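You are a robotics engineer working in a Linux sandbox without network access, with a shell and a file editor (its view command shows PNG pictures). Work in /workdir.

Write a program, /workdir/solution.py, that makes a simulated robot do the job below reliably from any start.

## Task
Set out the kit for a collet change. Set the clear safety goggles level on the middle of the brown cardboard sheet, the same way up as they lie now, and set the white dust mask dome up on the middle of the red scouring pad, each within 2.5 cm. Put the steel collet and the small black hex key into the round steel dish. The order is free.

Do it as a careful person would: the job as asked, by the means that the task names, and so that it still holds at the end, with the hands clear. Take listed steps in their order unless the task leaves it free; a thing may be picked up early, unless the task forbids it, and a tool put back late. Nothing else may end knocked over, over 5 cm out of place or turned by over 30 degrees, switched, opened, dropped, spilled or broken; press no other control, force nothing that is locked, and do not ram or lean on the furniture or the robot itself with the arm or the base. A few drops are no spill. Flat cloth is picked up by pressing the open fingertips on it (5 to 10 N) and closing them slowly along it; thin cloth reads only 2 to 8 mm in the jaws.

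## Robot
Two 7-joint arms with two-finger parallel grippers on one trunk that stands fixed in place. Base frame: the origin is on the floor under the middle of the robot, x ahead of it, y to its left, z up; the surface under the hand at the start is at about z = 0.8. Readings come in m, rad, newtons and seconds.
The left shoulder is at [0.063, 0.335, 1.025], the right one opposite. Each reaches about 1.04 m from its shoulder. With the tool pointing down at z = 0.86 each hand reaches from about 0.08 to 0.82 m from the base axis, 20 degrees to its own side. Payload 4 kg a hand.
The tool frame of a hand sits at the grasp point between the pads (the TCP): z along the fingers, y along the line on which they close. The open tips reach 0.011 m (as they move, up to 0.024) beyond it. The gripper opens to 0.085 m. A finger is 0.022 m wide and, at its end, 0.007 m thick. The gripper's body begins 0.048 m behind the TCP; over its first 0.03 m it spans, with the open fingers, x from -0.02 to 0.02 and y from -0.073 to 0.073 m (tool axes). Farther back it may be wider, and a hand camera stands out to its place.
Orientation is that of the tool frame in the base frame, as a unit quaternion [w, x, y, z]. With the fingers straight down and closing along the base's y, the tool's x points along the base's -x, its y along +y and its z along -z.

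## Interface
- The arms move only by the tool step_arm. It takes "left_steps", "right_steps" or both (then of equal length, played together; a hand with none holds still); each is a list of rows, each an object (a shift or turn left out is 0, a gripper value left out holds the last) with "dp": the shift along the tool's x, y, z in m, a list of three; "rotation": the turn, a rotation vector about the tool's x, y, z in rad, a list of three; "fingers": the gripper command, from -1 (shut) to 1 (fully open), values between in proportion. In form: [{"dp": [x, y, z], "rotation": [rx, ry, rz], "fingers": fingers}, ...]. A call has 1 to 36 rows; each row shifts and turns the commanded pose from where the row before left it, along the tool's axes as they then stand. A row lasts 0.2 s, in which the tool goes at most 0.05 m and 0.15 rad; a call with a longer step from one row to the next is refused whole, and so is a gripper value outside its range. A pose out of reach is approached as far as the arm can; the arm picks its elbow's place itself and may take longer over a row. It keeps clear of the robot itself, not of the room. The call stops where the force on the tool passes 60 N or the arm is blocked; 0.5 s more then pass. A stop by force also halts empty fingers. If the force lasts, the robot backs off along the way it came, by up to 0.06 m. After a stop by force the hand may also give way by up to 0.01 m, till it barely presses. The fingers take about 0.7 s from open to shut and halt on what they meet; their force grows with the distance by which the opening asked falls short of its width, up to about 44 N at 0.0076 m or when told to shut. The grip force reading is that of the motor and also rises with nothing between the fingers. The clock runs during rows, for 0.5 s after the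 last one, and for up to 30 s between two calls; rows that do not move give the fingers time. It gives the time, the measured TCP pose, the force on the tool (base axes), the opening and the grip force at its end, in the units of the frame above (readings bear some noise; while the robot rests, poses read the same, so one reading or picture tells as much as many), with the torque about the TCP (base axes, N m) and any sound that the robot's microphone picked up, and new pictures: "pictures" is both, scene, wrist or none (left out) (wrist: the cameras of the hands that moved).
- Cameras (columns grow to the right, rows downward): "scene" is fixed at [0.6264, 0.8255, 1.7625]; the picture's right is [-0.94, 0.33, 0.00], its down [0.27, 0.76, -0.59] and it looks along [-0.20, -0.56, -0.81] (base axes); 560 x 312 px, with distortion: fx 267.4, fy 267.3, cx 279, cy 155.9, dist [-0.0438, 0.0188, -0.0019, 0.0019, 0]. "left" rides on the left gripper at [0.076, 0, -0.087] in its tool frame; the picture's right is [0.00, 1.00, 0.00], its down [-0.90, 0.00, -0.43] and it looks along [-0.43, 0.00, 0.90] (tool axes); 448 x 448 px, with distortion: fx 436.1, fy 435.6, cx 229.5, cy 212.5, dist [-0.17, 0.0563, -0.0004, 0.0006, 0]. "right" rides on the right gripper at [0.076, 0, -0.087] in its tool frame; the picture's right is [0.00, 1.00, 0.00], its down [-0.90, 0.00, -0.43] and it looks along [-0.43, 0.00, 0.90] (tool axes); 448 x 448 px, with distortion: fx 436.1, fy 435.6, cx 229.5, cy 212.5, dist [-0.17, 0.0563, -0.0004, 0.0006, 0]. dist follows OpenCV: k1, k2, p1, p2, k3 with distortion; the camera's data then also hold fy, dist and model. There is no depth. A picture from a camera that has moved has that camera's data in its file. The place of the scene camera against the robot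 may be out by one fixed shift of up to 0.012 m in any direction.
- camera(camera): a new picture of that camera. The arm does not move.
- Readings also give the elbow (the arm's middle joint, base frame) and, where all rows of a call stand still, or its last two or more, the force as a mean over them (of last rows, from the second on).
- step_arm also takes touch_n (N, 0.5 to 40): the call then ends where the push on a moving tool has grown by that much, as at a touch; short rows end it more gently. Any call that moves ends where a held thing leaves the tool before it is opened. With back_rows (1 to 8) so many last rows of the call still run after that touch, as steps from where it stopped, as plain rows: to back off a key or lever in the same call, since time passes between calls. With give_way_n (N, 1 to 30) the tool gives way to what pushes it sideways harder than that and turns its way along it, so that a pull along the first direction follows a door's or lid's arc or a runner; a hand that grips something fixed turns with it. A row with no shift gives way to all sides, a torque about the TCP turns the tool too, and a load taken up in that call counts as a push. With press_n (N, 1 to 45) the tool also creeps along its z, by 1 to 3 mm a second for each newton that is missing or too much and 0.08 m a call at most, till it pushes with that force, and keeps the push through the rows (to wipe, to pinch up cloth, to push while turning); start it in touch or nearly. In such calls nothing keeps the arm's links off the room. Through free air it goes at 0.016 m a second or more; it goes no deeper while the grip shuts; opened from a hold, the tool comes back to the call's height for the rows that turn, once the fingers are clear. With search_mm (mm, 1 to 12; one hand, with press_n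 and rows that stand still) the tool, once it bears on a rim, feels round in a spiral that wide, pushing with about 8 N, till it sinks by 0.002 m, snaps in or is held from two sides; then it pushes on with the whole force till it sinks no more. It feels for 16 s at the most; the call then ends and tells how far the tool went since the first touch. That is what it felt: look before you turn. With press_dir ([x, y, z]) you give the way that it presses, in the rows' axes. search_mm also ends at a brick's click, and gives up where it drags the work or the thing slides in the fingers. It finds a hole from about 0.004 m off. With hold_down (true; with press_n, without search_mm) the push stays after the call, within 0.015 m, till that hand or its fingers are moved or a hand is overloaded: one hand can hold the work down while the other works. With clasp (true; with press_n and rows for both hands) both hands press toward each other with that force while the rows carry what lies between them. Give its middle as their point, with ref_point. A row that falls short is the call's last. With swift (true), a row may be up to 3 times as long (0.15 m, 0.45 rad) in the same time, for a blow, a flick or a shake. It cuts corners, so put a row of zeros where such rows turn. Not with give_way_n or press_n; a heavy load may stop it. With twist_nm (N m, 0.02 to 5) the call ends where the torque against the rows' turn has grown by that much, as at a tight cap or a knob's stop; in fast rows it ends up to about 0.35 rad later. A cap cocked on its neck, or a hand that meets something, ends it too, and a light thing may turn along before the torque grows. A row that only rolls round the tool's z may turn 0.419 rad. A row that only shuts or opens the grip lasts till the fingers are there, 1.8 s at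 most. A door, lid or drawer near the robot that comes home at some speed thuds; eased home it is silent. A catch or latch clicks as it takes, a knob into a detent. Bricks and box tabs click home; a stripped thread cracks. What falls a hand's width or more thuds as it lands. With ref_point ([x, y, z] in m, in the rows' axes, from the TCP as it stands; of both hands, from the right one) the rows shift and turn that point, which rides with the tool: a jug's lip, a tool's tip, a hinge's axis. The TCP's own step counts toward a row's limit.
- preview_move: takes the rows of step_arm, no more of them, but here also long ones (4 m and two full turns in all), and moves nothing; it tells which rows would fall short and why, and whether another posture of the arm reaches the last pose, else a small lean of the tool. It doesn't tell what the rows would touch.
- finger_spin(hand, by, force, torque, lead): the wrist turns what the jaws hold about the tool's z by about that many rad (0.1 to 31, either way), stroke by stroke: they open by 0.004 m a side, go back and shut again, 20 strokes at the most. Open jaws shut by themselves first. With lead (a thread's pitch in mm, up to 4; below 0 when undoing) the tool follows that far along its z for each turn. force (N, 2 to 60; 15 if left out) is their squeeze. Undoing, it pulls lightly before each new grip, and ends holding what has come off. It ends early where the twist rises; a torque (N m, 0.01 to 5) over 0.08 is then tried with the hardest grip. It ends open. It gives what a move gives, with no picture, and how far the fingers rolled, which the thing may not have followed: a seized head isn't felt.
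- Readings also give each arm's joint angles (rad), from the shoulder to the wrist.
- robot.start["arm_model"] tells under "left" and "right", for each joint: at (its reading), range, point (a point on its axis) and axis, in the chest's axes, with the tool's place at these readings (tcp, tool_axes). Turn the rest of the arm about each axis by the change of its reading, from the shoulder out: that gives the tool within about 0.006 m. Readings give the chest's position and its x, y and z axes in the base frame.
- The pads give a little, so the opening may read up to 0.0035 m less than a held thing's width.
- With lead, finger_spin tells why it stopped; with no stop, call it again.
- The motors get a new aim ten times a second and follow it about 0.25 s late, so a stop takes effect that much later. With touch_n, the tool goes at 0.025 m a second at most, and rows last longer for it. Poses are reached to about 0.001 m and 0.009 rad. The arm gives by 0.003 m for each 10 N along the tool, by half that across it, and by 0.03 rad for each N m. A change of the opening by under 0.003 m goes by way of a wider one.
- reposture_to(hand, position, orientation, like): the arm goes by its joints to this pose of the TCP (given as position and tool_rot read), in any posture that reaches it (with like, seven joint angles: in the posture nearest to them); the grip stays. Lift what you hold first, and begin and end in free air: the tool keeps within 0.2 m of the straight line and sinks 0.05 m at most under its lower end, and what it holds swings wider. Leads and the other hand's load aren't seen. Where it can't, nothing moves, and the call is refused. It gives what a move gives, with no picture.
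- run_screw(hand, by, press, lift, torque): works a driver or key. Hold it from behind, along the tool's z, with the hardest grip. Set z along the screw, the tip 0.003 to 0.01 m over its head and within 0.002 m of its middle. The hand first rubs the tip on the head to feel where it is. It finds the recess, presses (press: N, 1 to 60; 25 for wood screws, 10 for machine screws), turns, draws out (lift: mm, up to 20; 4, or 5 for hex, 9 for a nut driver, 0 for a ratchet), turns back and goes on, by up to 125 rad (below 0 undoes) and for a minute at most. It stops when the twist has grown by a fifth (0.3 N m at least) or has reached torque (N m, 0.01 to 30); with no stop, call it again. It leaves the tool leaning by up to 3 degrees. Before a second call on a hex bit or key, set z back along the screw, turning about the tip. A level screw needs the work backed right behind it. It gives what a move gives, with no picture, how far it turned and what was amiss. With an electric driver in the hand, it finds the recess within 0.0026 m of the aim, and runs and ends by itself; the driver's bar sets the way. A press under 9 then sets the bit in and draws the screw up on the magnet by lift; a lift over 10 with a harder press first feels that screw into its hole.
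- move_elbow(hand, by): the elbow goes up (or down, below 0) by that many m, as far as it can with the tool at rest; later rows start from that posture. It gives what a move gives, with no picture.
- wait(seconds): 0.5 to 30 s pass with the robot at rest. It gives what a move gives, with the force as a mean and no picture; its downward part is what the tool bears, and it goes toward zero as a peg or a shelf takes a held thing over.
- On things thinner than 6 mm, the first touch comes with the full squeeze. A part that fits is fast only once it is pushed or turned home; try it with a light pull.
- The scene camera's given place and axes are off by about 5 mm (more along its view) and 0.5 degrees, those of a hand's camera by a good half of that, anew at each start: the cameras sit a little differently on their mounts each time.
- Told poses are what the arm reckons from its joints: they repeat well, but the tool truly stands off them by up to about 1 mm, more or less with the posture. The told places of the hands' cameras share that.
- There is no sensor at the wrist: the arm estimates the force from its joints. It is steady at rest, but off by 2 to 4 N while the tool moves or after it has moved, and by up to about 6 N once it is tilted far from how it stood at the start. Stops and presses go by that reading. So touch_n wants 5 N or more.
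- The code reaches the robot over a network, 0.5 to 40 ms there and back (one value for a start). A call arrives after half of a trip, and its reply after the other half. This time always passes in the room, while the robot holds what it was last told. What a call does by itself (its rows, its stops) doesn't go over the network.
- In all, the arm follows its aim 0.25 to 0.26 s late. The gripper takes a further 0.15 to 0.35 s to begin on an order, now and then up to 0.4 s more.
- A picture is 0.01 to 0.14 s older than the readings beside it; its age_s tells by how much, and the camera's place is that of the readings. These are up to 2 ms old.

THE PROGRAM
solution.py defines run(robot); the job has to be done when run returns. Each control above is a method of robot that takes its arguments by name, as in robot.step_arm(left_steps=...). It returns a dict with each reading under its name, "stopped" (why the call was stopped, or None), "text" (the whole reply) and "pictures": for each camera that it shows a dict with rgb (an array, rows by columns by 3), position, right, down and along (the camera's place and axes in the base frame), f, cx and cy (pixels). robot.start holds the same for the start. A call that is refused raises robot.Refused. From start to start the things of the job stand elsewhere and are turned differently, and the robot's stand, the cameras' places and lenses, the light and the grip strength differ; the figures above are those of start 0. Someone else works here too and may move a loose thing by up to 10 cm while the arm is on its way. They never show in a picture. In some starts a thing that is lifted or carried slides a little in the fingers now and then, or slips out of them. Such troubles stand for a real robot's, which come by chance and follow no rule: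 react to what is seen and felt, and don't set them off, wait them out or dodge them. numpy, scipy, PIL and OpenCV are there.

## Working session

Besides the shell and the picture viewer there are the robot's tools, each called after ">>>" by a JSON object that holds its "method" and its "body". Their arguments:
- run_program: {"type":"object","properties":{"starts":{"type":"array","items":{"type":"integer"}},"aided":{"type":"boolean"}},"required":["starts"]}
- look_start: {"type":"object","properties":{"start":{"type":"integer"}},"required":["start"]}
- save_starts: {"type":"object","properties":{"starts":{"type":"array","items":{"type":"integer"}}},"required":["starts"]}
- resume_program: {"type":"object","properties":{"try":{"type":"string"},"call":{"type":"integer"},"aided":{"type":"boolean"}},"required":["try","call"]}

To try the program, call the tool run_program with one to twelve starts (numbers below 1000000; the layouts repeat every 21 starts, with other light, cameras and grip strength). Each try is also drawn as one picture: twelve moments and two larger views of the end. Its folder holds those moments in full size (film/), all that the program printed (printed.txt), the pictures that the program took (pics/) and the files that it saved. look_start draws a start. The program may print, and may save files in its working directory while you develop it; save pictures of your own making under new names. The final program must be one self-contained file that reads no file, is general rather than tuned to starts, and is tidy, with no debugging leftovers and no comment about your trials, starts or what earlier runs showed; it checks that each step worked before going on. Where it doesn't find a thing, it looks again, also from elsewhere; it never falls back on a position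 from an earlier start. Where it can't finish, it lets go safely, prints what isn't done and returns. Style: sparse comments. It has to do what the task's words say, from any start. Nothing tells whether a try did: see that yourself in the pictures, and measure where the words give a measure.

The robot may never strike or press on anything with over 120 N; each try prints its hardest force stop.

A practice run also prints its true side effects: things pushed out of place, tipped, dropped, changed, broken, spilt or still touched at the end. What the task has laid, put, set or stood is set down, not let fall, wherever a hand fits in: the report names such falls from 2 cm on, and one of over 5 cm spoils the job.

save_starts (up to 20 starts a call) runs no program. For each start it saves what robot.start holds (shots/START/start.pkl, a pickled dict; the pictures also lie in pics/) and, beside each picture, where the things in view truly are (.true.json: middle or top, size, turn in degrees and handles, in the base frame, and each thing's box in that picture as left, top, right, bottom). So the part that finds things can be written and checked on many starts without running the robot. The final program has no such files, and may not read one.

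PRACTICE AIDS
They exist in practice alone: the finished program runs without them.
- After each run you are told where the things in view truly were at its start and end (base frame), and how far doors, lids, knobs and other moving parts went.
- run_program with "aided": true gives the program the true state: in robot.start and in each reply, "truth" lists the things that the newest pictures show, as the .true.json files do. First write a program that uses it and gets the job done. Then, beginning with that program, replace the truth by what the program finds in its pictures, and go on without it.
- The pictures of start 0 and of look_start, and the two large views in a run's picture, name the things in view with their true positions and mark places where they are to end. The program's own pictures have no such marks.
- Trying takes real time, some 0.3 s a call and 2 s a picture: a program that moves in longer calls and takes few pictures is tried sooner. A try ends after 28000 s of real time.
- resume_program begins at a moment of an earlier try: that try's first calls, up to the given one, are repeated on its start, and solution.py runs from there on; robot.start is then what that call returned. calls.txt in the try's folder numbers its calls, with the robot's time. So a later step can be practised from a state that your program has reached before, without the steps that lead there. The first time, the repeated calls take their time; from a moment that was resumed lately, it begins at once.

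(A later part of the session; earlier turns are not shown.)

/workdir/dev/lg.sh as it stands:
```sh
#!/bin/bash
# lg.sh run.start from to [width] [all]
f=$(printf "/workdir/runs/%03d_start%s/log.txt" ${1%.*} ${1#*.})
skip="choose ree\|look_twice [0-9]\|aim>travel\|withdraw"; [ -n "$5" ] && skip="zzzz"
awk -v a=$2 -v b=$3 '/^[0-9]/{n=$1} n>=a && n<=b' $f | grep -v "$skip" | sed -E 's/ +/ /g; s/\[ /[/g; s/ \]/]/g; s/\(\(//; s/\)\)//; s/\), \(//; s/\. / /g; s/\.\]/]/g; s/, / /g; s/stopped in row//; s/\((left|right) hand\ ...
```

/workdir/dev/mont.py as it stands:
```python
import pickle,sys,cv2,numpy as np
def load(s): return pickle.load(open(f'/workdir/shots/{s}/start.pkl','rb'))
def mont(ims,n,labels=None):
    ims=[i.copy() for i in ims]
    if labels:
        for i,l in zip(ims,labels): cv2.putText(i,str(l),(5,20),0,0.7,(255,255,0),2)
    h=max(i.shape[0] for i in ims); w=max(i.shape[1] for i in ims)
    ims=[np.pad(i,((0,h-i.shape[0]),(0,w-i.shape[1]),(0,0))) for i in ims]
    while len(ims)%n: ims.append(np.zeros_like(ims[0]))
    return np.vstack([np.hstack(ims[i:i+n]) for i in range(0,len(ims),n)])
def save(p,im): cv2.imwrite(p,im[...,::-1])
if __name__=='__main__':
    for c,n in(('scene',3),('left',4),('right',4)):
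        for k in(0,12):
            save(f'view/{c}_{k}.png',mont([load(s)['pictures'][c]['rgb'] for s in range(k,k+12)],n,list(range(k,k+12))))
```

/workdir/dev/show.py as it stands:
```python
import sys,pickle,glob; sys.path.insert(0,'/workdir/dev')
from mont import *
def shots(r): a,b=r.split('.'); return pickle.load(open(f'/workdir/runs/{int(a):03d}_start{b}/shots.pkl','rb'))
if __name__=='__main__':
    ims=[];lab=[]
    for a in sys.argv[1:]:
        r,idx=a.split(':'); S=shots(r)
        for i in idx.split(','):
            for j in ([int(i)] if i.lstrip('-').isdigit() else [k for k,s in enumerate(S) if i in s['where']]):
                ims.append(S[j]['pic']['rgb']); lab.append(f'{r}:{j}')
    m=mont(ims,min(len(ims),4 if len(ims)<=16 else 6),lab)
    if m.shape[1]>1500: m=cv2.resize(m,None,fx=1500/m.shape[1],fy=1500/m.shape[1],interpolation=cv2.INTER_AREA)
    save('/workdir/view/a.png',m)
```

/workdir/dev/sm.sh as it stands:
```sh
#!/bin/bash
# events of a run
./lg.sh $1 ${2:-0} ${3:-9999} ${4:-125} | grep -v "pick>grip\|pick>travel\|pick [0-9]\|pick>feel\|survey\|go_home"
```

>>> {"method": "run_program", "body": {"starts": [0,5,7,8,12,14], "aided": true}}

```text
start 0: the program ran to its end; ended at 436 s after 413 calls; force stops 0; side effects: none; picture: runs/014_start0/film.png
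truly, at the start (base frame, m): safety goggles middle [0.491, 0.182, 0.837], turned -95.0 degrees; cardboard sheet middle [0.516, 0.558, 0.802], turned 169.0 degrees; dust mask middle [0.447, -0.125, 0.832], turned -88.0 degrees; scouring pad middle [0.522, 0.013, 0.805], turned -10.0 degrees; steel collet middle [0.629, -0.112, 0.821], turned 44.0 degrees; weighing dish middle [0.613, -0.377, 0.82], turned -150.0 degrees; four millimetre hex key middle [0.475, -0.228, 0.802], turned 3.0 degrees; nail brush middle [0.495, -0.444, 0.817], turned -90.0 degrees; green start button middle [0.686, -0.285, 0.85], slid to -0.0 (shut 0.0, open 0.004); black stop button middle [0.686, -0.335, 0.85], slid to -0.0 (shut 0.0, open 0.004); console emergency stop middle [0.669, -0.5, 0.935], slid to 0.0 (shut 0.0, open 0.008); blue count clear button middle [0.686, -0.385, 0.85], slid to -0.0 (shut 0.0, open 0.004); cell light switch middle [0.681, -0.456, 0.852], turned to 90.0 degrees (shut 0.0, open 90.0); main switch middle [0.681, -0.531, 0.852], turned to 90.0 degrees (shut 0.0, open 90.0)
truly, at the end (base frame, m): safety goggles middle [0.517, 0.561, 0.842], turned -89.0 degrees; cardboard sheet middle [0.515, 0.561, 0.802], turned 169.0 degrees; dust mask middle [0.522, -0.006, 0.84], turned -87.0 degrees; scouring pad middle [0.522, 0.0, 0.804], turned -10.0 degrees; steel collet middle [0.6, -0.369, 0.819], turned 44.0 degrees; weighing dish middle [0.613, -0.377, 0.82], turned -150.0 degrees; four millimetre hex key middle [0.588, -0.311, 0.802], turned 23.0 degrees; nail brush middle [0.495, -0.444, 0.817], turned -90.0 degrees; console emergency stop middle [0.669, -0.5, 0.935], slid to 0.0 (shut 0.0, open 0.008); black stop button middle [0.686, -0.335, 0.85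], slid to -0.0 (shut 0.0, open 0.004); green start button middle [0.686, -0.285, 0.85], slid to -0.0 (shut 0.0, open 0.004); blue count clear button middle [0.686, -0.385, 0.85], slid to -0.0 (shut 0.0, open 0.004); cell light switch middle [0.681, -0.456, 0.852], turned to 90.0 degrees (shut 0.0, open 90.0); main switch middle [0.681, -0.531, 0.852], turned to 90.0 degrees (shut 0.0, open 90.0)
truly, parts that move: green start button slides from 0 (shut) to 4 (open) mm: -0 at the start, -0 to -0 on the way, -0 at the end; black stop button slides from 0 (shut) to 4 (open) mm: -0 at the start, -0 to -0 on the way, -0 at the end; console emergency stop slides from 0 (shut) to 8 (open) mm: 0 at the start, 0 to 0 on the way, 0 at the end; blue count clear button slides from 0 (shut) to 4 (open) mm: -0 at the start, -0 to -0 on the way, -0 at the end; cell light switch turns from 0 (shut) to 90 (open) degrees: 90 at the start, 90 to 90 on the way, 90 at the end; main switch turns from 0 (shut) to 90 (open) degrees: 90 at the start, 90 to 90 on the way, 90 at the end; jaws drawer slides from 0 (shut) to 420 (open) mm: 0 at the start, 0 to 0 on the way, 0 at the end; collets drawer slides from 0 (shut) to 420 (open) mm: 0 at the start, 0 to 0 on the way, 0 at the end
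[51] the left hand INJECTED drop of goggles
[100] the right hand INJECTED drop of mask
[161] the right hand INJECTED drop of key
[189] the right hand INJECTED drop of key
[202] there is no room to grasp the key
[212] there is no room to grasp the key
[222] there is no room to grasp the key
[232] there is no room to grasp the key
[242] there is no room to grasp the key
[275] the right hand INJECTED drop of collet
[301] the right hand INJECTED drop of collet
[369] there is no room to grasp the key
[379] there is no room to grasp the key
[389] there is no room to grasp the key
[413] Not done: the key isn't seen in the dish.
cpu 85 pics 115

start 5: the program ran to its end; ended at 1491 s after 1186 calls; force stops 0; side effects: collet was dropped, not set down; steel collet was let fall 5 cm into its place; four millimetre hex key was let fall 3 cm into its place; picture: runs/014_start5/film.png
truly, at the start (base frame, m): safety goggles middle [0.525, 0.236, 0.837], turned -90.0 degrees; cardboard sheet middle [0.529, 0.621, 0.802], turned -4.0 degrees; dust mask middle [0.444, -0.15, 0.832], turned -88.0 degrees; scouring pad middle [0.525, 0.056, 0.805], turned -90.0 degrees; steel collet middle [0.658, -0.107, 0.821], turned 109.0 degrees; weighing dish middle [0.608, -0.446, 0.82], turned 83.0 degrees; four millimetre hex key middle [0.429, -0.284, 0.802], turned -123.0 degrees; nail brush middle [0.495, -0.414, 0.817], turned -90.0 degrees; green start button middle [0.686, -0.285, 0.85], slid to -0.0 (shut 0.0, open 0.004); black stop button middle [0.686, -0.335, 0.85], slid to -0.0 (shut 0.0, open 0.004); blue count clear button middle [0.686, -0.385, 0.85], slid to -0.0 (shut 0.0, open 0.004); console emergency stop middle [0.669, -0.5, 0.935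], slid to 0.0 (shut 0.0, open 0.008); eighty-hole perforated plate middle [0.824, 0.106, 0.876], turned -89.0 degrees; cell light switch middle [0.682, -0.456, 0.852], turned to 90.0 degrees (shut 0.0, open 90.0)
truly, at the end (base frame, m): safety goggles middle [0.531, 0.619, 0.842], turned -89.0 degrees; cardboard sheet middle [0.529, 0.621, 0.802], turned -4.0 degrees; dust mask middle [0.529, 0.033, 0.84], turned -85.0 degrees; scouring pad middle [0.521, 0.032, 0.804], turned -88.0 degrees; steel collet middle [0.646, -0.416, 0.815], turned -172.0 degrees; weighing dish middle [0.605, -0.462, 0.82], turned 75.0 degrees; four millimetre hex key middle [0.519, -0.409, 0.802], turned -91.0 degrees; nail brush middle [0.495, -0.414, 0.817], turned -90.0 degrees; console emergency stop middle [0.669, -0.5, 0.935], slid to 0.0 (shut 0.0, open 0.008); black stop button middle [0.686, -0.335, 0.85], slid to -0.0 (shut 0.0, open 0.004); green start button middle [0.686, -0.285, 0.85], slid to -0.0 (shut 0.0, open 0.004); blue count clear button middle [0.686, -0.385, 0.85], slid to -0.0 (shut 0.0, open 0.004); cell light switch middle [0.682, -0.456, 0.852], turned to 90.0 degrees (shut 0.0, open 90.0); main switch middle [0.682, -0.531, 0.852], turned to 90.0 degrees (shut 0.0, open 90.0)
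truly, parts that move: green start button slides from 0 (shut) to 4 (open) mm: -0 at the start, -0 to -0 on the way, -0 at the end; black stop button slides from 0 (shut) to 4 (open) mm: -0 at the start, -0 to -0 on the way, -0 at the end; blue count clear button slides from 0 (shut) to 4 (open) mm: -0 at the start, -0 to -0 on the way, -0 at the end; console emergency stop slides from 0 (shut) to 8 (open) mm: 0 at the start, 0 to 0 on the way, 0 at the end; cell light switch turns from 0 (shut) to 90 (open) degrees: 90 at the start, 90 to 90 on the way, 90 at the end; main switch turns from 0 (shut) to 90 (open) degrees: 90 at the start, 90 to 90 on the way, 90 at the end; jaws drawer slides from 0 (shut) to 420 (open) mm: 0 at the start, 0 to 0 on the way, 0 at the end; collets drawer slides from 0 (shut) to 420 (open) mm: 0 at the start, 0 to 0 on the way, 0 at the end
[51] the left hand INJECTED drop of goggles
[100] the right hand INJECTED drop of mask
[178] can't find the pad
[213] can't find the pad
[247] can't find the pad
[281] can't find the pad
[316] can't find the pad
[350] can't find the pad
[375] the right hand INJECTED drop of key
[393] there is no room to grasp the key
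[403] there is no room to grasp the key
[413] there is no room to grasp the key
[423] there is no room to grasp the key
[433] there is no room to grasp the key
[443] there is no room to grasp the key
[476] the right hand INJECTED drop of collet
[507] the right hand INJECTED drop of collet
[545] there is no room to grasp the collet
[617] can't find the collet
[662] can't find the collet
[708] can't find the collet
[755] can't find the collet
[800] can't find the collet
[846] can't find the collet
[892] can't find the collet
[937] can't find the collet
[983] can't find the collet
[993] there is no room to grasp the key
[1003] there is no room to grasp the key
[1013] there is no room to grasp the key
[1074] can't find the pad
[1109] can't find the pad
[1143] can't find the pad
[1177] can't find the pad
[1186] Not done: the mask isn't seen on the pad.
[1186] Not done: the key isn't seen in the dish.
[1186] Not done: the collet isn't seen in the dish.
cpu 525 pics 460

start 7: the program ran to its end; ended at 1570 s after 1415 calls; force stops 0; side effects: weigh dish tipped; weigh dish was pushed out of place; collet was dropped, not set down; spare key was dropped, not set down; steel collet was let fall 12 cm into its place; four millimetre hex key was let fall 6 cm into its place; picture: runs/014_start7/film.png
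truly, at the start (base frame, m): safety goggles middle [0.424, 0.132, 0.837], turned -153.0 degrees; cardboard sheet middle [0.49, 0.382, 0.802], turned -90.0 degrees; dust mask middle [0.475, -0.228, 0.832], turned -90.0 degrees; scouring pad middle [0.475, -0.068, 0.805], turned -90.0 degrees; steel collet middle [0.574, -0.37, 0.821], turned -64.0 degrees; weighing dish middle [0.558, -0.505, 0.82], turned -58.0 degrees; four millimetre hex key middle [0.379, -0.417, 0.802], turned -141.0 degrees; nail brush middle [0.445, -0.538, 0.817], turned -90.0 degrees; console emergency stop middle [0.619, -0.5, 0.935], slid to 0.0 (shut 0.0, open 0.008); eighty-hole perforated plate middle [0.774, 0.106, 0.876], turned -89.0 degrees; cell light switch middle [0.631, -0.456, 0.852], turned to 90.0 degrees (shut 0.0, open 90.0); blue count clear button middle [0.636, -0.385, 0.85], slid to -0.0 (shut 0.0, open 0.004); black stop button middle [0.636, -0.335, 0.85], slid to -0.0 (shut 0.0, open 0.004); main switch middle [0.631, -0.531, 0.852], turned to 90.0 degrees (shut 0.0, open 90.0); green start button middle [0.636, -0.285, 0.85], slid to -0.0 (shut 0.0, open 0.004); thin carbide rod middle [0.936, 0.041, 0.907], turned -154.0 degrees
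truly, at the end (base frame, m): safety goggles middle [0.491, 0.38, 0.842], turned -150.0 degrees; cardboard sheet middle [0.49, 0.382, 0.802], turned -90.0 degrees; dust mask middle [0.473, -0.075, 0.84], turned -88.0 degrees; scouring pad middle [0.474, -0.07, 0.804], turned -90.0 degrees; weighing dish middle [0.472, -0.404, 0.82], turned -135.0 degrees; four millimetre hex key middle [0.522, -0.333, 0.802], turned 165.0 degrees; console emergency stop middle [0.619, -0.5, 0.935], slid to 0.0 (shut 0.0, open 0.008); black stop button middle [0.636, -0.335, 0.85], slid to -0.0 (shut 0.0, open 0.004); green start button middle [0.636, -0.285, 0.85], slid to -0.0 (shut 0.0, open 0.004); blue count clear button middle [0.636, -0.385, 0.85], slid to -0.0 (shut 0.0, open 0.004); nail brush middle [0.441, -0.54, 0.817], turned -85.0 degrees; cell light switch middle [0.631, -0.456, 0.852], turned to 90.0 degrees (shut 0.0, open 90.0); main switch middle [0.631, -0.531, 0.852], turned to 90.0 degrees (shut 0.0, open 90.0)
truly, parts that move: console emergency stop slides from 0 (shut) to 8 (open) mm: 0 at the start, 0 to 0 on the way, 0 at the end; cell light switch turns from 0 (shut) to 90 (open) degrees: 90 at the start, 90 to 90 on the way, 90 at the end; blue count clear button slides from 0 (shut) to 4 (open) mm: -0 at the start, -0 to -0 on the way, -0 at the end; black stop button slides from 0 (shut) to 4 (open) mm: -0 at the start, -0 to -0 on the way, -0 at the end; main switch turns from 0 (shut) to 90 (open) degrees: 90 at the start, 90 to 90 on the way, 90 at the end; green start button slides from 0 (shut) to 4 (open) mm: -0 at the start, -0 to -0 on the way, -0 at the end; jaws drawer slides from 0 (shut) to 420 (open) mm: 0 at the start, 0 to 0 on the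 way, 0 at the end; collets drawer slides from 0 (shut) to 420 (open) mm: 0 at the start, 0 to 0 on the way, 0 at the end
[51] the left hand INJECTED drop of goggles
[100] the right hand INJECTED drop of mask
[158] the right hand INJECTED drop of key
[190] the right hand INJECTED drop of key
[212] there is no room to set down the key
[282] the right hand INJECTED drop of collet
[415] there is no free place to look from
[480] can't find the dish
[585] there is no free place to look from
[711] can't find the collet
[776] can't find the dish
[816] can't find the dish
[891] there is no free place to look from
[995] the fingers don't hold the collet
[1063] can't find the dish
[1165] can't find the collet
[1220] there is no free place to look from
[1300] there is no room to set down the key
[1327] there is no room to set down the key
[1369] there is no room to set down the key
[1415] Not done: the key isn't seen in the dish.
[1415] Not done: the collet isn't seen in the dish.
cpu 428 pics 502

start 8: the program ran to its end; ended at 423 s after 373 calls; force stops 0; side effects: none; picture: runs/014_start8/film.png
truly, at the start (base frame, m): safety goggles middle [0.409, 0.206, 0.837], turned 95.0 degrees; cardboard sheet middle [0.484, 0.547, 0.802], turned 86.0 degrees; dust mask middle [0.475, -0.152, 0.832], turned -90.0 degrees; scouring pad middle [0.475, 0.008, 0.805], turned -90.0 degrees; steel collet middle [0.582, -0.079, 0.821], turned 160.0 degrees; weighing dish middle [0.564, -0.376, 0.82], turned 76.0 degrees; four millimetre hex key middle [0.382, -0.347, 0.802], turned -178.0 degrees; nail brush middle [0.445, -0.462, 0.817], turned -90.0 degrees; green start button middle [0.636, -0.285, 0.85], slid to -0.0 (shut 0.0, open 0.004); console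 emergency stop middle [0.619, -0.5, 0.935], slid to 0.0 (shut 0.0, open 0.008); black stop button middle [0.636, -0.335, 0.85], slid to -0.0 (shut 0.0, open 0.004); blue count clear button middle [0.636, -0.385, 0.85], slid to -0.0 (shut 0.0, open 0.004); cell light switch middle [0.631, -0.456, 0.852], turned to 90.0 degrees (shut 0.0, open 90.0)
truly, at the end (base frame, m): safety goggles middle [0.486, 0.548, 0.842], turned 93.0 degrees; cardboard sheet middle [0.484, 0.547, 0.802], turned 86.0 degrees; dust mask middle [0.48, -0.004, 0.84], turned -90.0 degrees; scouring pad middle [0.475, -0.001, 0.804], turned -90.0 degrees; steel collet middle [0.554, -0.38, 0.825], turned -171.0 degrees; weighing dish middle [0.568, -0.385, 0.82], turned 75.0 degrees; four millimetre hex key middle [0.564, -0.395, 0.827], turned -99.0 degrees; nail brush middle [0.445, -0.462, 0.817], turned -90.0 degrees; console emergency stop middle [0.619, -0.5, 0.935], slid to 0.0 (shut 0.0, open 0.008); black stop button middle [0.636, -0.335, 0.85], slid to -0.0 (shut 0.0, open 0.004); green start button middle [0.636, -0.285, 0.85], slid to -0.0 (shut 0.0, open 0.004); blue count clear button middle [0.636, -0.385, 0.85], slid to -0.0 (shut 0.0, open 0.004); cell light switch middle [0.631, -0.456, 0.852], turned to 90.0 degrees (shut 0.0, open 90.0)
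truly, parts that move: green start button slides from 0 (shut) to 4 (open) mm: -0 at the start, -0 to -0 on the way, -0 at the end; console emergency stop slides from 0 (shut) to 8 (open) mm: 0 at the start, 0 to 0 on the way, 0 at the end; black stop button slides from 0 (shut) to 4 (open) mm: -0 at the start, -0 to -0 on the way, -0 at the end; blue count clear button slides from 0 (shut) to 4 (open) mm: -0 at the start, -0 to -0 on the way, -0 at the end; cell light switch turns from 0 (shut) to 90 (open) degrees: 90 at the start, 90 to 90 on the way, 90 at the end; main switch turns from 0 (shut) to 90 (open) degrees: 90 at the start, 90 to 90 on the way, 90 at the end; jaws drawer slides from 0 (shut) to 420 (open) mm: 0 at the start, 0 to 0 on the way, 0 at the end; collets drawer slides from 0 (shut) to 420 (open) mm: 0 at the start, 0 to 0 on the way, 0 at the end
[51] the left hand INJECTED drop of goggles
[100] the right hand INJECTED drop of mask
[158] the right hand INJECTED drop of key
[186] the right hand INJECTED drop of key
[240] the collet moved
[275] the right hand INJECTED drop of collet
[301] the right hand INJECTED drop of collet
cpu 72 pics 94

start 12: the program ran to its end; ended at 572 s after 529 calls; force stops 0; side effects: steel collet was let fall 4 cm into its place; picture: runs/014_start12/film.png
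truly, at the start (base frame, m): safety goggles middle [0.475, 0.182, 0.837], turned -90.0 degrees; cardboard sheet middle [0.451, 0.43, 0.802], turned -172.0 degrees; dust mask middle [0.43, -0.2, 0.832], turned -165.0 degrees; scouring pad middle [0.465, -0.004, 0.805], turned 56.0 degrees; steel collet middle [0.401, -0.382, 0.821], turned 149.0 degrees; weighing dish middle [0.561, -0.417, 0.82], turned 146.0 degrees; four millimetre hex key middle [0.37, -0.476, 0.802], turned 102.0 degrees; console emergency stop middle [0.619, -0.55, 0.935], slid to 0.0 (shut 0.0, open 0.008); nail brush middle [0.445, -0.468, 0.817], turned -90.0 degrees; eighty-hole perforated plate middle [0.774, 0.056, 0.876], turned -89.0 degrees; blue count clear button middle [0.636, -0.435, 0.85], slid to -0.0 (shut 0.0, open 0.004); black stop button middle [0.636, -0.385, 0.85], slid to -0.0 (shut 0.0, open 0.004); cell light switch middle [0.631, -0.506, 0.852], turned to 90.0 degrees (shut 0.0, open 90.0); green start button middle [0.636, -0.335, 0.85], slid to -0.0 (shut 0.0, open 0.004); main switch middle [0.631, -0.581, 0.852], turned to 90.0 degrees (shut 0.0, open 90.0); thin carbide rod middle [0.936, 0.008, 0.907], turned 169.0 degrees
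truly, at the end (base frame, m): safety goggles middle [0.452, 0.433, 0.842], turned -85.0 degrees; cardboard sheet middle [0.451, 0.43, 0.802], turned -172.0 degrees; dust mask middle [0.466, -0.01, 0.84], turned -167.0 degrees; scouring pad middle [0.464, -0.013, 0.804], turned 55.0 degrees; steel collet middle [0.479, -0.488, 0.815], turned -58.0 degrees; weighing dish middle [0.583, -0.411, 0.82], turned 144.0 degrees; four millimetre hex key middle [0.58, -0.423, 0.815], turned 89.0 degrees; nail brush middle [0.437, -0.469, 0.817], turned -95.0 degrees; green start button middle [0.636, -0.335, 0.85], slid to -0.0 (shut 0.0, open 0.004); console emergency stop middle [0.619, -0.55, 0.935], slid to 0.0 (shut 0.0, open 0.008); black stop button middle [0.636, -0.385, 0.85], slid to -0.0 (shut 0.0, open 0.004); blue count clear button middle [0.636, -0.435, 0.85], slid to -0.0 (shut 0.0, open 0.004); cell light switch middle [0.631, -0.506, 0.852], turned to 90.0 degrees (shut 0.0, open 90.0); main switch middle [0.631, -0.581, 0.852], turned to 90.0 degrees (shut 0.0, open 90.0)
truly, parts that move: console emergency stop slides from 0 (shut) to 8 (open) mm: 0 at the start, 0 to 0 on the way, 0 at the end; blue count clear button slides from 0 (shut) to 4 (open) mm: -0 at the start, -0 to -0 on the way, -0 at the end; black stop button slides from 0 (shut) to 4 (open) mm: -0 at the start, -0 to -0 on the way, -0 at the end; cell light switch turns from 0 (shut) to 90 (open) degrees: 90 at the start, 90 to 90 on the way, 90 at the end; green start button slides from 0 (shut) to 4 (open) mm: -0 at the start, -0 to -0 on the way, -0 at the end; main switch turns from 0 (shut) to 90 (open) degrees: 90 at the start, 90 to 90 on the way, 90 at the end; jaws drawer slides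 from 0 (shut) to 420 (open) mm: 0 at the start, 0 to 0 on the way, 0 at the end; collets drawer slides from 0 (shut) to 420 (open) mm: 0 at the start, 0 to 0 on the way, 0 at the end
[51] the left hand INJECTED drop of goggles
[100] the right hand INJECTED drop of mask
[174] the fingers met something over the key
[201] the right hand INJECTED drop of key
[229] the right hand INJECTED drop of key
[296] the collet moved
[326] the right hand INJECTED drop of collet
[357] the right hand INJECTED drop of collet
[425] there is no room to grasp the collet
[435] there is no room to grasp the collet
[445] there is no room to grasp the collet
[455] there is no room to grasp the collet
[475] there is no room to grasp the collet
[485] there is no room to grasp the collet
[495] there is no room to grasp the collet
[529] Not done: the collet isn't seen in the dish.
cpu 109 pics 162

start 14: the program ran to its end; ended at 582 s after 497 calls; force stops 0; side effects: four millimetre hex key was let fall 4 cm into its place; picture: runs/014_start14/film.png
truly, at the start (base frame, m): safety goggles middle [0.524, 0.224, 0.837], turned -23.0 degrees; cardboard sheet middle [0.515, 0.47, 0.802], turned -90.0 degrees; dust mask middle [0.451, -0.133, 0.832], turned -179.0 degrees; scouring pad middle [0.5, 0.02, 0.805], turned -90.0 degrees; steel collet middle [0.66, -0.121, 0.821], turned 11.0 degrees; weighing dish middle [0.586, -0.365, 0.82], turned -130.0 degrees; four millimetre hex key middle [0.471, -0.274, 0.802], turned 88.0 degrees; nail brush middle [0.47, -0.45, 0.817], turned -90.0 degrees; green start button middle [0.686, -0.235, 0.85], slid to -0.0 (shut 0.0, open 0.004); console emergency stop middle [0.669, -0.45, 0.935], slid to 0.0 (shut 0.0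, open 0.008); black stop button middle [0.686, -0.285, 0.85], slid to -0.0 (shut 0.0, open 0.004); blue count clear button middle [0.686, -0.335, 0.85], slid to -0.0 (shut 0.0, open 0.004); cell light switch middle [0.682, -0.406, 0.852], turned to 90.0 degrees (shut 0.0, open 90.0)
truly, at the end (base frame, m): safety goggles middle [0.519, 0.467, 0.842], turned -26.0 degrees; cardboard sheet middle [0.515, 0.47, 0.802], turned -90.0 degrees; dust mask middle [0.494, 0.011, 0.84], turned -178.0 degrees; scouring pad middle [0.499, 0.011, 0.804], turned -90.0 degrees; steel collet middle [0.602, -0.363, 0.819], turned 168.0 degrees; weighing dish middle [0.585, -0.366, 0.82], turned -130.0 degrees; four millimetre hex key middle [0.587, -0.349, 0.828], turned 102.0 degrees; nail brush middle [0.47, -0.45, 0.817], turned -90.0 degrees; console emergency stop middle [0.669, -0.45, 0.935], slid to 0.0 (shut 0.0, open 0.008); blue count clear button middle [0.686, -0.335, 0.85], slid to -0.0 (shut 0.0, open 0.004); black stop button middle [0.686, -0.285, 0.85], slid to -0.0 (shut 0.0, open 0.004); cell light switch middle [0.682, -0.406, 0.852], turned to 90.0 degrees (shut 0.0, open 90.0); green start button middle [0.686, -0.235, 0.85], slid to -0.0 (shut 0.0, open 0.004); main switch middle [0.681, -0.481, 0.852], turned to 90.0 degrees (shut 0.0, open 90.0)
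truly, parts that move: green start button slides from 0 (shut) to 4 (open) mm: -0 at the start, -0 to -0 on the way, -0 at the end; console emergency stop slides from 0 (shut) to 8 (open) mm: 0 at the start, 0 to 0 on the way, 0 at the end; black stop button slides from 0 (shut) to 4 (open) mm: -0 at the start, -0 to -0 on the way, -0 at the end; blue count clear button slides from 0 (shut) to 4 (open) mm: -0 at the start, -0 to -0 on the way, -0 at the end; cell light switch turns from 0 (shut) to 90 (open) degrees: 90 at the start, 90 to 90 on the way, 90 at the end; main switch turns from 0 (shut) to 90 (open) degrees: 90 at the start, 90 to 90 on the way, 90 at the end; jaws drawer slides from 0 (shut) to 420 (open) mm: 0 at the start, 0 to 0 on the way, 0 at the end; collets drawer slides from 0 (shut) to 420 (open) mm: 0 at the start, 0 to 0 on the way, 0 at the end
[51] the left hand INJECTED drop of goggles
[100] the right hand INJECTED drop of mask
[147] the key moved
[184] the right hand INJECTED drop of key
[220] the right hand INJECTED drop of collet
[299] can't find the collet
[342] there is no free place to look from
[390] the right hand INJECTED drop of collet
cpu 165 pics 153
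```

```bash
cd /workdir/dev; ./lg.sh 14.7 186 330 135 | grep -v "find_dish\|pick>travel\|survey" | head -90
```

```text
187 t243 r place>hover>travel 1 [.4875 -.4403 .853] [135 -0 0] w .004 17.0 F [-.7 1.0 -.2] 
188 t244 r place>hover>travel>grip 1 [.4875 -.4404 .853] [135 -0 0] w .0199 .1 F [-.7 .9 -.2] 
 TRUE four millimetre hex key [.494 -.446 .83] -> [.495 -.445 .812] yaw 135.0 tilt 90 [.778 .847]
189 t245 r place>hover>travel 1 [.4871 -.4406 .8735] [135 -0 -0] w .0199 .0 F [-1.1 .0 .0] 
190 t246 r place>hover>travel>grip 1 [.4871 -.4406 .8736] [135 -0 -0] w .0 16.8 F [-.2 .2 1.0] 
!! the right hand INJECTED drop of key
201 pic#46 203 pic#47  find_key key .99 [.494 -.44  .819][137. -20. 93] ERR [1.8 .9 -4] 2.3 
 choose room to grasp the key cost .18 [.49 -.437 .834] [-223 0 0]
205 t263 r pick>grip 1 [.4683 -.4239 .9687] [45 0 0] w .0163 .0 F [-1.4 -.6 .2] 
207 pic#48  follow_key key .93 [.492 -.442 .819][137. -20. 93] ERR [.6 -.3 -4] 2.3 
208 t268 r pick 1 [.4888 -.4386 .8658] [138 0 0] w .0163 .0 F [-1.0 -.5 .5] 
209 t270 r pick>feel 8 [.4895 -.4388 .8338] [138 -0 -0] w .0163 .1 F [-1.6 -.8 .9] 
210 t271 r pick>grip 1 [.4892 -.4388 .8337] [137 -0 -0] w .004 17.4 F [-.9 -.4 .2] 
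211 t272 r pick 3 [.4895 -.4386 .8521] [137 -0 -0] w .004 17.0 F [-1.9 -.4 -.3] 
 TRUE four millimetre hex key [.496 -.444 .813] -> [.496 -.444 .831] yaw 137.0 tilt 90 [.797 .865]
212 pic#49  find_held_key key .73 [-.005 -.001 -.014][. -41. 87] ERR [5 -2.9 -1.1] -.1 (([-.004 -0  -.015]) ([. -20. 93]))
!! there is no room to set down the key
 choose om to set down the key cost .20 [.468 -.4 .842] [-253 41 0]
214 t275 r recover>hover>travel 11 [.4683 -.3996 .8576] [107 41 -0] w .004 17.1 F [-1.5 -2.0 .6] 
 TRUE four millimetre hex key [.496 -.444 .831] -> [.466 -.393 .835] yaw 107.0 tilt 90 [.808 .863]
215 t277 r recover>feel 4 [.4675 -.3992 .8478] [107 41 0] w .004 16.7 F [-.7 -2.1 -.6]  4 TOUCH
 TRUE four millimetre hex key [.466 -.393 .835] -> [.466 -.393 .827] yaw 107.0 tilt 91 [.803 .851]
216 t278 r recover>feel 2 [.4683 -.3993 .8433] [108 41 -0] w .004 17.1 F [-2.2 -.6 .9]  2 TOUCH
 TRUE four millimetre hex key [.466 -.393 .827] -> [.467 -.394 .823] yaw 107.0 tilt 91 [.802 .844]
 TRUE four millimetre hex key [.467 -.394 .823] -> [.466 -.394 .802] yaw 107.0 tilt 90 [.777 .828]
227 pic#52 229 pic#53  find_key key .98 [.466 -.391 .812][109. -9. 96] ERR [0 -.4 -1.4] 1.6 
 choose room to grasp the key cost .11 [.465 -.387 .828] [-251 0 0]
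231 t296 r pick>grip 1 [.4414 -.3808 .9656] [60 0 -0] w .0163 .1 F [-1.3 -.3 -.5] 
233 pic#54  follow_key key .96 [.466 -.392 .812][109. -9. 96] ERR [-.5 -.5 -1.4] 1.6 
234 t299 r pick 1 [.4643 -.3877 .8603] [109 0 -0] w .0163 .1 F [-.6 .3 .3] 
235 t301 r pick>feel 8 [.4644 -.3862 .8281] [109 -0 0] w .0163 .1 F [-1.5 .2 .1] 
236 t302 r pick>grip 1 [.4643 -.3862 .828] [109 -0 0] w .004 17.1 F [-.4 -.3 -.5] 
237 t304 r pick 4 [.4643 -.3866 .8522] [109 -0 0] w .004 17.5 F [-1.5 -.4 -.4] 
 TRUE four millimetre hex key [.467 -.394 .802] -> [.467 -.395 .827] yaw 108.0 tilt 91 [.801 .852]
238 pic#55  find_held_key key .67 [-.005 -.001 -.016][-2. -11. 83] ERR [2.2 1.3 -1.9] -1.5 (([-.005 0  -.016]) ([. -9. 96]))
 choose om to set down the key cost .28 [.542 -.489 .854] [-263 21 -26]
240 t307 r place>hover>travel 10 [.5422 -.4872 .8978] [97 16 -25] w .004 17.1 F [-1.3 -1.1 1.1] 
 TRUE four millimetre hex key [.467 -.395 .826] -> [.553 -.488 .873] yaw 91.0 tilt 66 [.857 .89]
 find_held_key key .74 [-.005 -.001 -.014][-3. -31. 84] ERR [1.8 -3.7 2.1] -9.6 (([-.005 -.001 -.016]) ([-2. -11. 83]))
 choose om to set down the key cost .50 [.562 -.493 .854] [-306 40 -2]
243 t311 r place>hover>travel 13 [.5631 -.4921 .9] [54 36 -3] w .004 16.5 F [-1.7 -.6 1.1] 
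 TRUE four millimetre hex key [.553 -.488 .873] -> [.568 -.486 .874] yaw 53.0 tilt 88 [.842 .906]
 find_held_key key .74 [-.005 -.002 -.014][-5. -27. 83] ERR [.5 -5 -.2] -4.6 (([-.005 -.001 -.014]) ([-3. -31. 84]))
245 t314 r place>feel 12 [.5634 -.4922 .8626] [53 40 -2] w .004 17.5 F [-2.1 -1.7 1.2]  12 TOUCH
 TRUE four millimetre hex key [.569 -.486 .874] -> [.569 -.486 .838] yaw 53.0 tilt 89 [.807 .869]
 TRUE four millimetre hex key [.569 -.486 .838] -> [.572 -.482 .827] yaw 53.0 tilt 90 [.804 .85]
256 pic#60 258 pic#61  find_key key .87 [.571 -.483 .836][53. 11. 90] ERR [.1 -.2 -2.4] -.3 
 find_key key .87 [.571 -.483 .836][53. 11. 90] ERR [.2 0 -2.3] -.3 
266 pic#64 268 pic#65  find_collet collet .91 [.575 -.37  .821][. . 0] ERR [.7 .2] 
 choose om to grasp the collet cost .22 [.569 -.366 .847] [-30 28 0]
270 t339 r pick>grip 1 [.5342 -.3802 1.0362] [60 -0 -0] w .0481 .0 F [-1.3 -.5 .5] 
273 pic#66  find_collet collet .68 [.576 -.373 .821][. . 0] ERR [1.7 -2.7] 
274 t349 r pick 1 [.5567 -.3613 .8748] [-30 28 -0] w .0481 .2 F [-1.7 .9 1.0] 
275 t351 r pick>feel 8 [.5692 -.3693 .8479] [-30 28 -0] w .0481 .0 F [-3.0 1.1 1.6] 
276 t353 r pick>grip 1 [.5692 -.3692 .848] [-30 28 -0] w .0329 21.7 F [-2.2 1.1 .8] 
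277 t354 r pick 3 [.5692 -.369 .8662] [-30 28 -0] w .0329 20.6 F [-2.2 .7 -1.1] 
 TRUE steel collet [.574 -.371 .821] -> [.574 -.371 .84] yaw -64.0 tilt 0 [.819 .861]
 choose to set down the collet cost .27 [.565 -.512 .852] [-30 28 -0]
279 t357 r place>hover>travel 6 [.5682 -.459 .9666] [-30 28 0] w .0329 20.9 F [-1.8 .6 -1.7] 
 TRUE steel collet [.574 -.371 .84] -> [.573 -.461 .94] yaw -64.0 tilt 0 [.919 .961]
280 t358 r place>hover>travel>grip 1 [.5682 -.4579 .9668] [-30 28 0] w .0492 .0 F [-1.4 .6 1.6] 
 TRUE steel collet [.573 -.461 .94] -> [.498 -.426 .815] yaw 148.0 tilt 82 [.789 .841]
 TRUE weighing dish [.557 -.506 .82] -> [.463 -.419 .839] yaw -175.0 tilt 156 [.792 .886]
 TRUE four millimetre hex key [.572 -.482 .827] -> [.598 -.372 .838] yaw 161.0 tilt 47 [.798 .878]
 TRUE nail brush [.445 -.538 .817] -> [.441 -.54 .817] yaw -85.0 tilt 0 [.8 .834]
281 t359 r place>hover>travel 1 [.5677 -.4585 .9861] [-30 28 0] w .0492 .0 F [-2.3 .7 .2] 
282 t360 r place>hover>travel>grip 1 [.5679 -.4583 .9861] [-30 28 0] w .0 17.0 F [-1.2 1.0 .9] 
!! the right hand INJECTED drop of collet
328 pic#85 330 pic#86
```

```bash
cd /workdir/dev; ./sm.sh 14.5 100 150 | grep -v "hover" | head -24; echo; ./sm.sh 14.5 372 394 | grep -v "hover\|dish dish";  echo; ./sm.sh 14.0 186 202 | grep -v "hover\|dish dish"; echo; ./lg.sh 14.12 166 176 130; ./sm.sh 14.12 322 425 | grep "TRUE\|!!\|choose"; echo; ./sm.sh 14.14 217 262 | grep -v "hover\|dish dish" | head -24
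```

```text
!! the right hand INJECTED drop of mask
101 t139 r recover>check_hold>settle 0 [.4956 -.013 .9235] [-0 0 0] w .0204 .1 F [2.1 .9 .1] 
102 t140 r recover>check_hold>settle 0 [.4956 -.013 .9235] [-0 0 0] w .0204 .1 F [2.0 .9 .2] 
108 pic#24  find_slab pad .84 [.523 .054 .8][90. . 0] ERR [-2.3 -1.9] 
111 pic#25  find_mask mask .87 [.495 -.017 .8][. . 0] ERR [.2 -1.3] 
 find_mask mask .91 [.49  -.018 .809][. . 0] ERR [-4 -2.2] 
 choose room to grasp the mask cost .00 [.49 -.018 .889] [0 0 0]
115 pic#26  find_mask mask .82 [.491 -.017 .809][. . 0] ERR [-3.4 -1.3] 
 TRUE dust mask [.497 -.016 .837] -> [.498 -.024 .836] yaw -87.0 tilt 4 [.799 .874]
 TRUE scouring pad [.525 .056 .804] -> [.525 .048 .802] yaw -89.0 tilt 1 [.796 .809]
 TRUE dust mask [.498 -.024 .836] -> [.497 -.029 .859] yaw -86.0 tilt 3 [.825 .894]
 TRUE scouring pad [.525 .048 .802] -> [.524 .044 .804] yaw -89.0 tilt 0 [.8 .809]
 choose m to set down the mask cost .00 [.523 .055 .887] [-0 0 0]
 TRUE dust mask [.497 -.029 .859] -> [.53 .044 .855] yaw -86.0 tilt 3 [.819 .89]
123 pic#27  find_slab pad .90 [.522 .046 .8][92. . 0] ERR [-1.5 2.3] 
124 t164 r place>feel 5 [.5243 .0557 .8947] [-0 0 0] w .0124 1.0 F [.5 1.1 .0]  5 TOUCH
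 TRUE dust mask [.53 .044 .855] -> [.529 .045 .84] yaw -85.0 tilt 1 [.807 .873]
 TRUE scouring pad [.524 .044 .805] -> [.521 .043 .804] yaw -88.0 tilt 0 [.8 .809]
 TRUE dust mask [.529 .045 .84] -> [.529 .033 .84] yaw -85.0 tilt 0 [.809 .872]
 TRUE scouring pad [.521 .043 .804] -> [.521 .032 .804] yaw -88.0 tilt 0 [.8 .809]
130 pic#28  find_slab pad .42 [.519 .033 .8][92. . 0] ERR [-2.4 1.1] 
133 pic#29 135 pic#30  find_slab pad .48 [.518 .033 .8][92. . 0] ERR [-2.7 1.2] 
138 pic#31  find_slab pad .43 [.518 .033 .8][92. . 0] ERR [-3.1 .7] 
 find_slab pad .48 [.518 .033 .8][92. . 0] ERR [-2.7 1.2] 

 TRUE four millimetre hex key [.429 -.284 .819] -> [.568 -.419 .856] yaw -90.0 tilt 13 [.844 .869]
 TRUE four millimetre hex key [.568 -.419 .856] -> [.519 -.409 .803] yaw -91.0 tilt 3 [.8 .805]
!! the right hand INJECTED drop of key
386 pic#132 388 pic#133  find_key key .92 [.53  -.409 .802][269. . 0] ERR [-.4 .9 0] -.2 
391 pic#134 393 pic#135  find_key key .93 [.53  -.409 .802][269. . 0] ERR [-.4 .9 0] -.1 
!! there is no room to grasp the key

 TRUE four millimetre hex key [.586 -.31 .821] -> [.586 -.31 .825] yaw 29.0 tilt 180 [.823 .827]
 TRUE four millimetre hex key [.586 -.31 .825] -> [.588 -.311 .802] yaw 23.0 tilt 180 [.8 .804]
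!! the right hand INJECTED drop of key
200 pic#45 202 pic#46  find_key key .93 [.594 -.321 .802][23. . 180] ERR [.6 -0 0] .1 
!! there is no room to grasp the key

166 pic#44 168 pic#45  find_key key .87 [.358 -.478 .796][103. . -9] ERR [-.6 -.4 -3.9] 1.0 
 choose room to grasp the key cost .16 [.357 -.473 .813] [-257 0 0]
170 t223 r pick>grip 1 [.3791 -.4533 .9416] [-45 -0 0] w .0164 .1 F [-2.1 1.1 -1.0] 
171 t230 r pick>travel 29 [.3572 -.4732 .8447] [103 0 -0] w .0164 .1 F [-.8 .9 -.8] 
172 pic#46  follow_key key .85 [.358 -.478 .796][103. . -9] ERR [-.1 -.2 -3.9] 1.0 
173 t231 r pick 1 [.3572 -.4733 .8449] [103 -0 0] w .0164 .0 F [-1.5 1.4 .4] 
174 t233 r pick>feel 8 [.357 -.4727 .8232] [103 0 -0] w .0164 .0 F [-1.7 2.6 1.1]  7 TOUCH
!! the fingers met something over the key
 TRUE steel collet [.453 -.372 .839] -> [.486 -.385 .872] yaw 137.0 tilt 0 [.851 .893]
 TRUE steel collet [.486 -.385 .872] -> [.529 -.453 .821] yaw -75.0 tilt 180 [.8 .842]
 TRUE weighing dish [.567 -.409 .82] -> [.583 -.411 .82] yaw 144.0 tilt 0 [.8 .841]
 TRUE four millimetre hex key [.571 -.422 .815] -> [.58 -.423 .815] yaw 89.0 tilt 93 [.782 .847]
!! the right hand INJECTED drop of collet
 choose om to grasp the collet cost .24 [.524 -.455 .848] [-330 20 0]
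 TRUE steel collet [.529 -.453 .821] -> [.528 -.452 .84] yaw -75.0 tilt 180 [.819 .861]
 choose to set down the collet cost .23 [.588 -.414 .852] [-330 20 0]
 TRUE steel collet [.528 -.452 .84] -> [.528 -.452 .855] yaw -75.0 tilt 180 [.834 .876]
 TRUE steel collet [.528 -.452 .855] -> [.479 -.487 .815] yaw -58.0 tilt 82 [.79 .841]
 TRUE nail brush [.445 -.468 .817] -> [.437 -.469 .817] yaw -95.0 tilt 0 [.8 .834]
!! the right hand INJECTED drop of collet
!! there is no room to grasp the collet

 TRUE steel collet [.66 -.121 .84] -> [.62 -.292 .873] yaw 22.0 tilt 0 [.851 .894]
 TRUE steel collet [.62 -.292 .873] -> [.627 -.249 .815] yaw -6.0 tilt 82 [.79 .841]
!! the right hand INJECTED drop of collet
231 pic#56 233 pic#57  find_collet collet .53 [.622 -.256 .821][. . 0] ERR [-4.8 -7.3] 
 find_lying_collet collet .59 [.628 -.248 .815][84. -82. 0] ERR [.9 .9] 
236 pic#58 238 pic#59  find_collet collet .53 [.568 -.279 .821][. . 0] ERR [-58.5 -30.4] 
 find_lying_collet collet .53 [.629 -.248 .815][82. -82. -0] ERR [1.5 1] 
241 pic#60 243 pic#61  find_collet collet .54 [.674 -.219 .821][. . 0] ERR [47.1 30.1] 
 find_lying_collet collet .51 [.464 -.421 .815][177. -82. 0] ERR [-162.8 -172.3] 
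246 pic#62 248 pic#63  find_collet collet .43 [.532 -.379 .821][. . 0] ERR [-94.9 -130.3] 
 find_lying_collet collet .38 [.394 -.524 .815][73. -82. -0] ERR [-232.7 -275.1] 
 find_collet collet .54 [.674 -.219 .821][. . 0] ERR [47.1 30.1] 
 find_lying_collet collet .44 [.594 -.37  .815][-78. -82. 0] ERR [-33.1 -120.5] 
 find_lying_collet collet .44 [.592 -.368 .819][-78. -82. -0] ERR [-34.5 -118.8] 
251 pic#64 253 pic#65  find_collet collet .55 [.623 -.253 .821][. . 0] ERR [-4 -4.1] 
 find_lying_collet collet .50 [.623 -.247 .815][72. -82. 0] ERR [-4 2.1] 
 find_collet collet .52 [.673 -.411 .821][. . 0] ERR [45.8 -162.3] 
 find_lying_collet collet .44 [.594 -.37  .815][-78. -82. 0] ERR [-33.1 -120.7] 
 find_lying_collet collet .44 [.592 -.368 .819][-78. -82. 0] ERR [-34.5 -118.8] 
256 pic#66 258 pic#67  find_collet collet .49 [.558 -.353 .821][. . 0] ERR [-68.6 -104.1] 
 find_collet collet .49 [.558 -.353 .825][. . 0] ERR [-69.5 -103.8] 
 find_lying_collet collet .40 [.59  -.374 .815][177. -82. 0] ERR [-36.6 -124.6] 
 find_lying_collet collet .40 [.594 -.372 .819][-75. -82. 0] ERR [-33.4 -123] 
260 pic#68 262 pic#69
```

```bash
cd /workdir/dev; ./lg.sh 14.5 116 127 130 all | grep -v "TRUE\|choose"; python3 show.py 14.5:28,134 14.0:45 14.14:56,57,64 14.12:44 14.5:$(./lg.sh 14.5 535 545 | grep -o "pic#[0-9]*" | tail -1 | cut -c5-)
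```

```text
116 t152 r pick 1 [.4917 -.0179 .9206] [-0 -0 0] w .0451 .0 F [-.5 -.2 .5] 
117 t155 r pick>feel 11 [.4911 -.0167 .8837] [-0 0 0] w .0451 .0 F [.5 -.8 .7]  11 TOUCH
118 t156 r pick 1 [.4908 -.018 .8848] [-0 0 0] w .0451 .1 F [.3 .0 -.6] 
119 t158 r pick>grip 1 [.4917 -.0162 .8869] [-0 0 0] w .0239 17.6 F [-.5 .0 3.0] 
120 t160 r pick 4 [.4908 -.0178 .9093] [0 0 -0] w .0225 6.3 F [.7 -1.1 -.9] 
122 t162 r place>hover>travel 7 [.5231 .0552 .9045] [-0 1 1] w .0225 6.7 F [1.4 -.3 -1.0] 
123 pic#27  find_slab pad .90 [.522 .046 .8][92. . 0] ERR [-1.5 2.3] 
124 t164 r place>feel 5 [.5243 .0557 .8947] [-0 0 0] w .0124 1.0 F [.5 1.1 .0]  5 TOUCH
125 t165 r place>release>withdraw>grip 1 [.5242 .0557 .8938] [-0 0 0] w .05 .1 F [1.9 -.8 .5] 
126 t166 r place>release>withdraw 5 [.5235 .0551 .9491] [-0 0 0] w .05 .0 F [.6 -1.8 .6] 
127 t168 r place>release>withdraw>grip 1 [.5232 .0553 .9491] [-0 0 0] w .0848 .0 F [1.6 -1.3 .0] 
```

View /workdir/view/a.png

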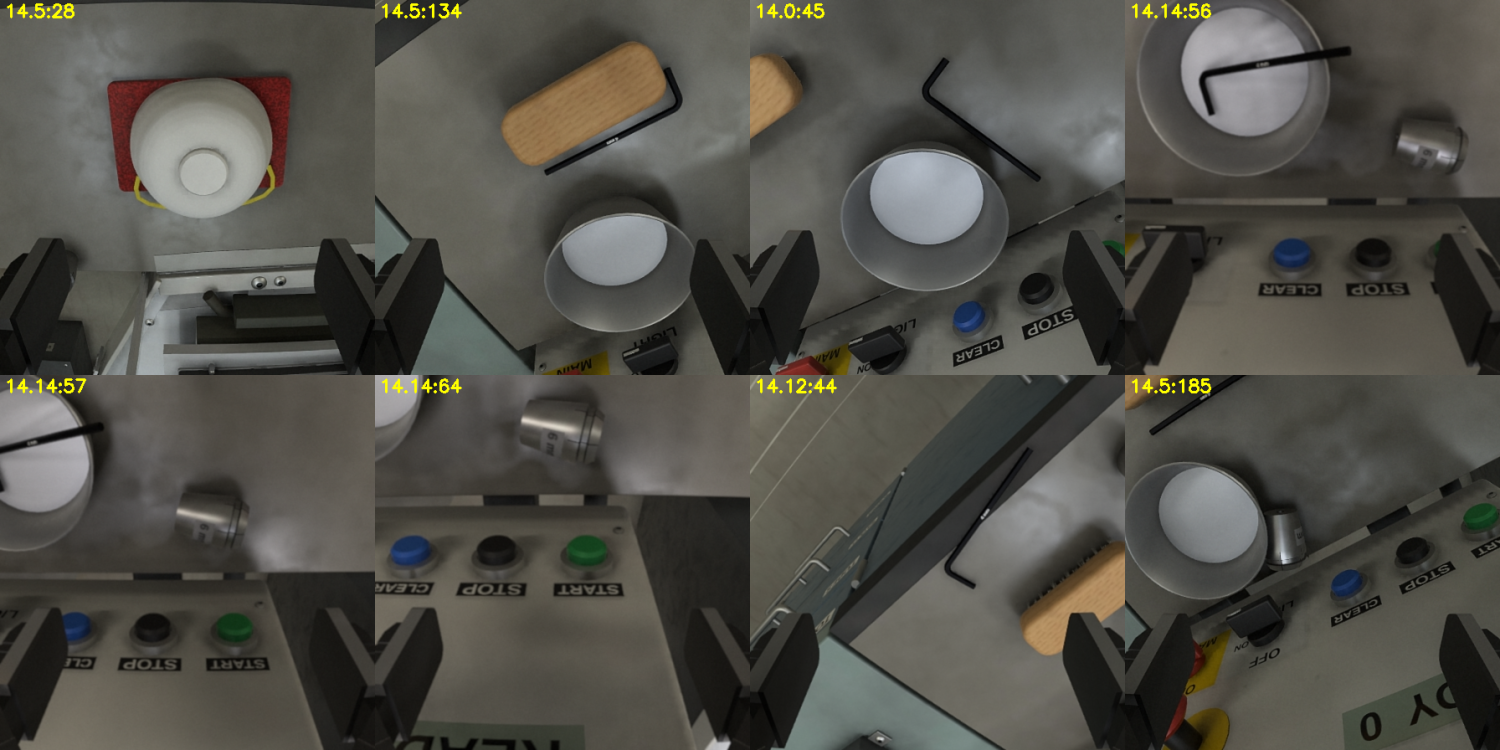

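```bash
cd /workdir/dev; cat t5.py; sed -n '/^def grasps/,/^def key_rests/p' p3_job.py | head -3
```

```text
# planning only, from true poses
from off import *
from geo import truth
class R:
    Refused=ValueError
    def __init__(s,d): s.start=d
    def preview_move(s,**k): return {'text':''}
def things(k):
    T={}
    for q in (k+42,k+21,k):
        if q<60: T.update(truth(q))
    o={}
    for n,m in N.items():
        if m not in T: continue
        t=T[m]; c=np.array(t['centre']); y=t.get('yaw',0)
        o[n]=Pose(above(c,0),0) if n=='console' else Pose(c) if n=='collet' else Pose(c,y,0,90*(t['tilt']>45)).slid((0.001,0.0118,0)) if n=='key' else Pose(above(c,0),y+90*(n=='goggles'))
    return o
if __name__=='__main__':
  for k in map(int,sys.argv[1:]):
    j=Job(R(load(0))); j.things=things(k); o=[]; t=time.time()
    if len(j.things)<9: print(k,'missing',set(N)-set(j.things))
    for n in TARGETS:
        h=j.left if n=='goggles' else j.right
        try:
            (st,g),w=j.plan_grasp(h,n); h.pose=g; th=j.things.pop(n); held=Held(n,g.inverse()@th,w,th); op=j.settings_on_target(h,held)
            (ov,d),=j.choose(h,op,'no set'); j.things[n]=d@held.hold; o.append('%s %s>%s c%.2f'%(n[0],g.angles[:2].round().astype(int),d.angles.round().astype(int),min(x[0] for x in op))+(' x%.3f'%held.hold.at[0] if n=='key' else ''))
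        except (Setback,KeyError) as e: o.append(n+' FAIL '+str(e))
    print(k,' | '.join(o).replace('  ',' '),'t%.0f'%(time.time()-t))
def grasps(name, thing):
    yaws = range(0, 360, 15)
    if name == "goggles":
```

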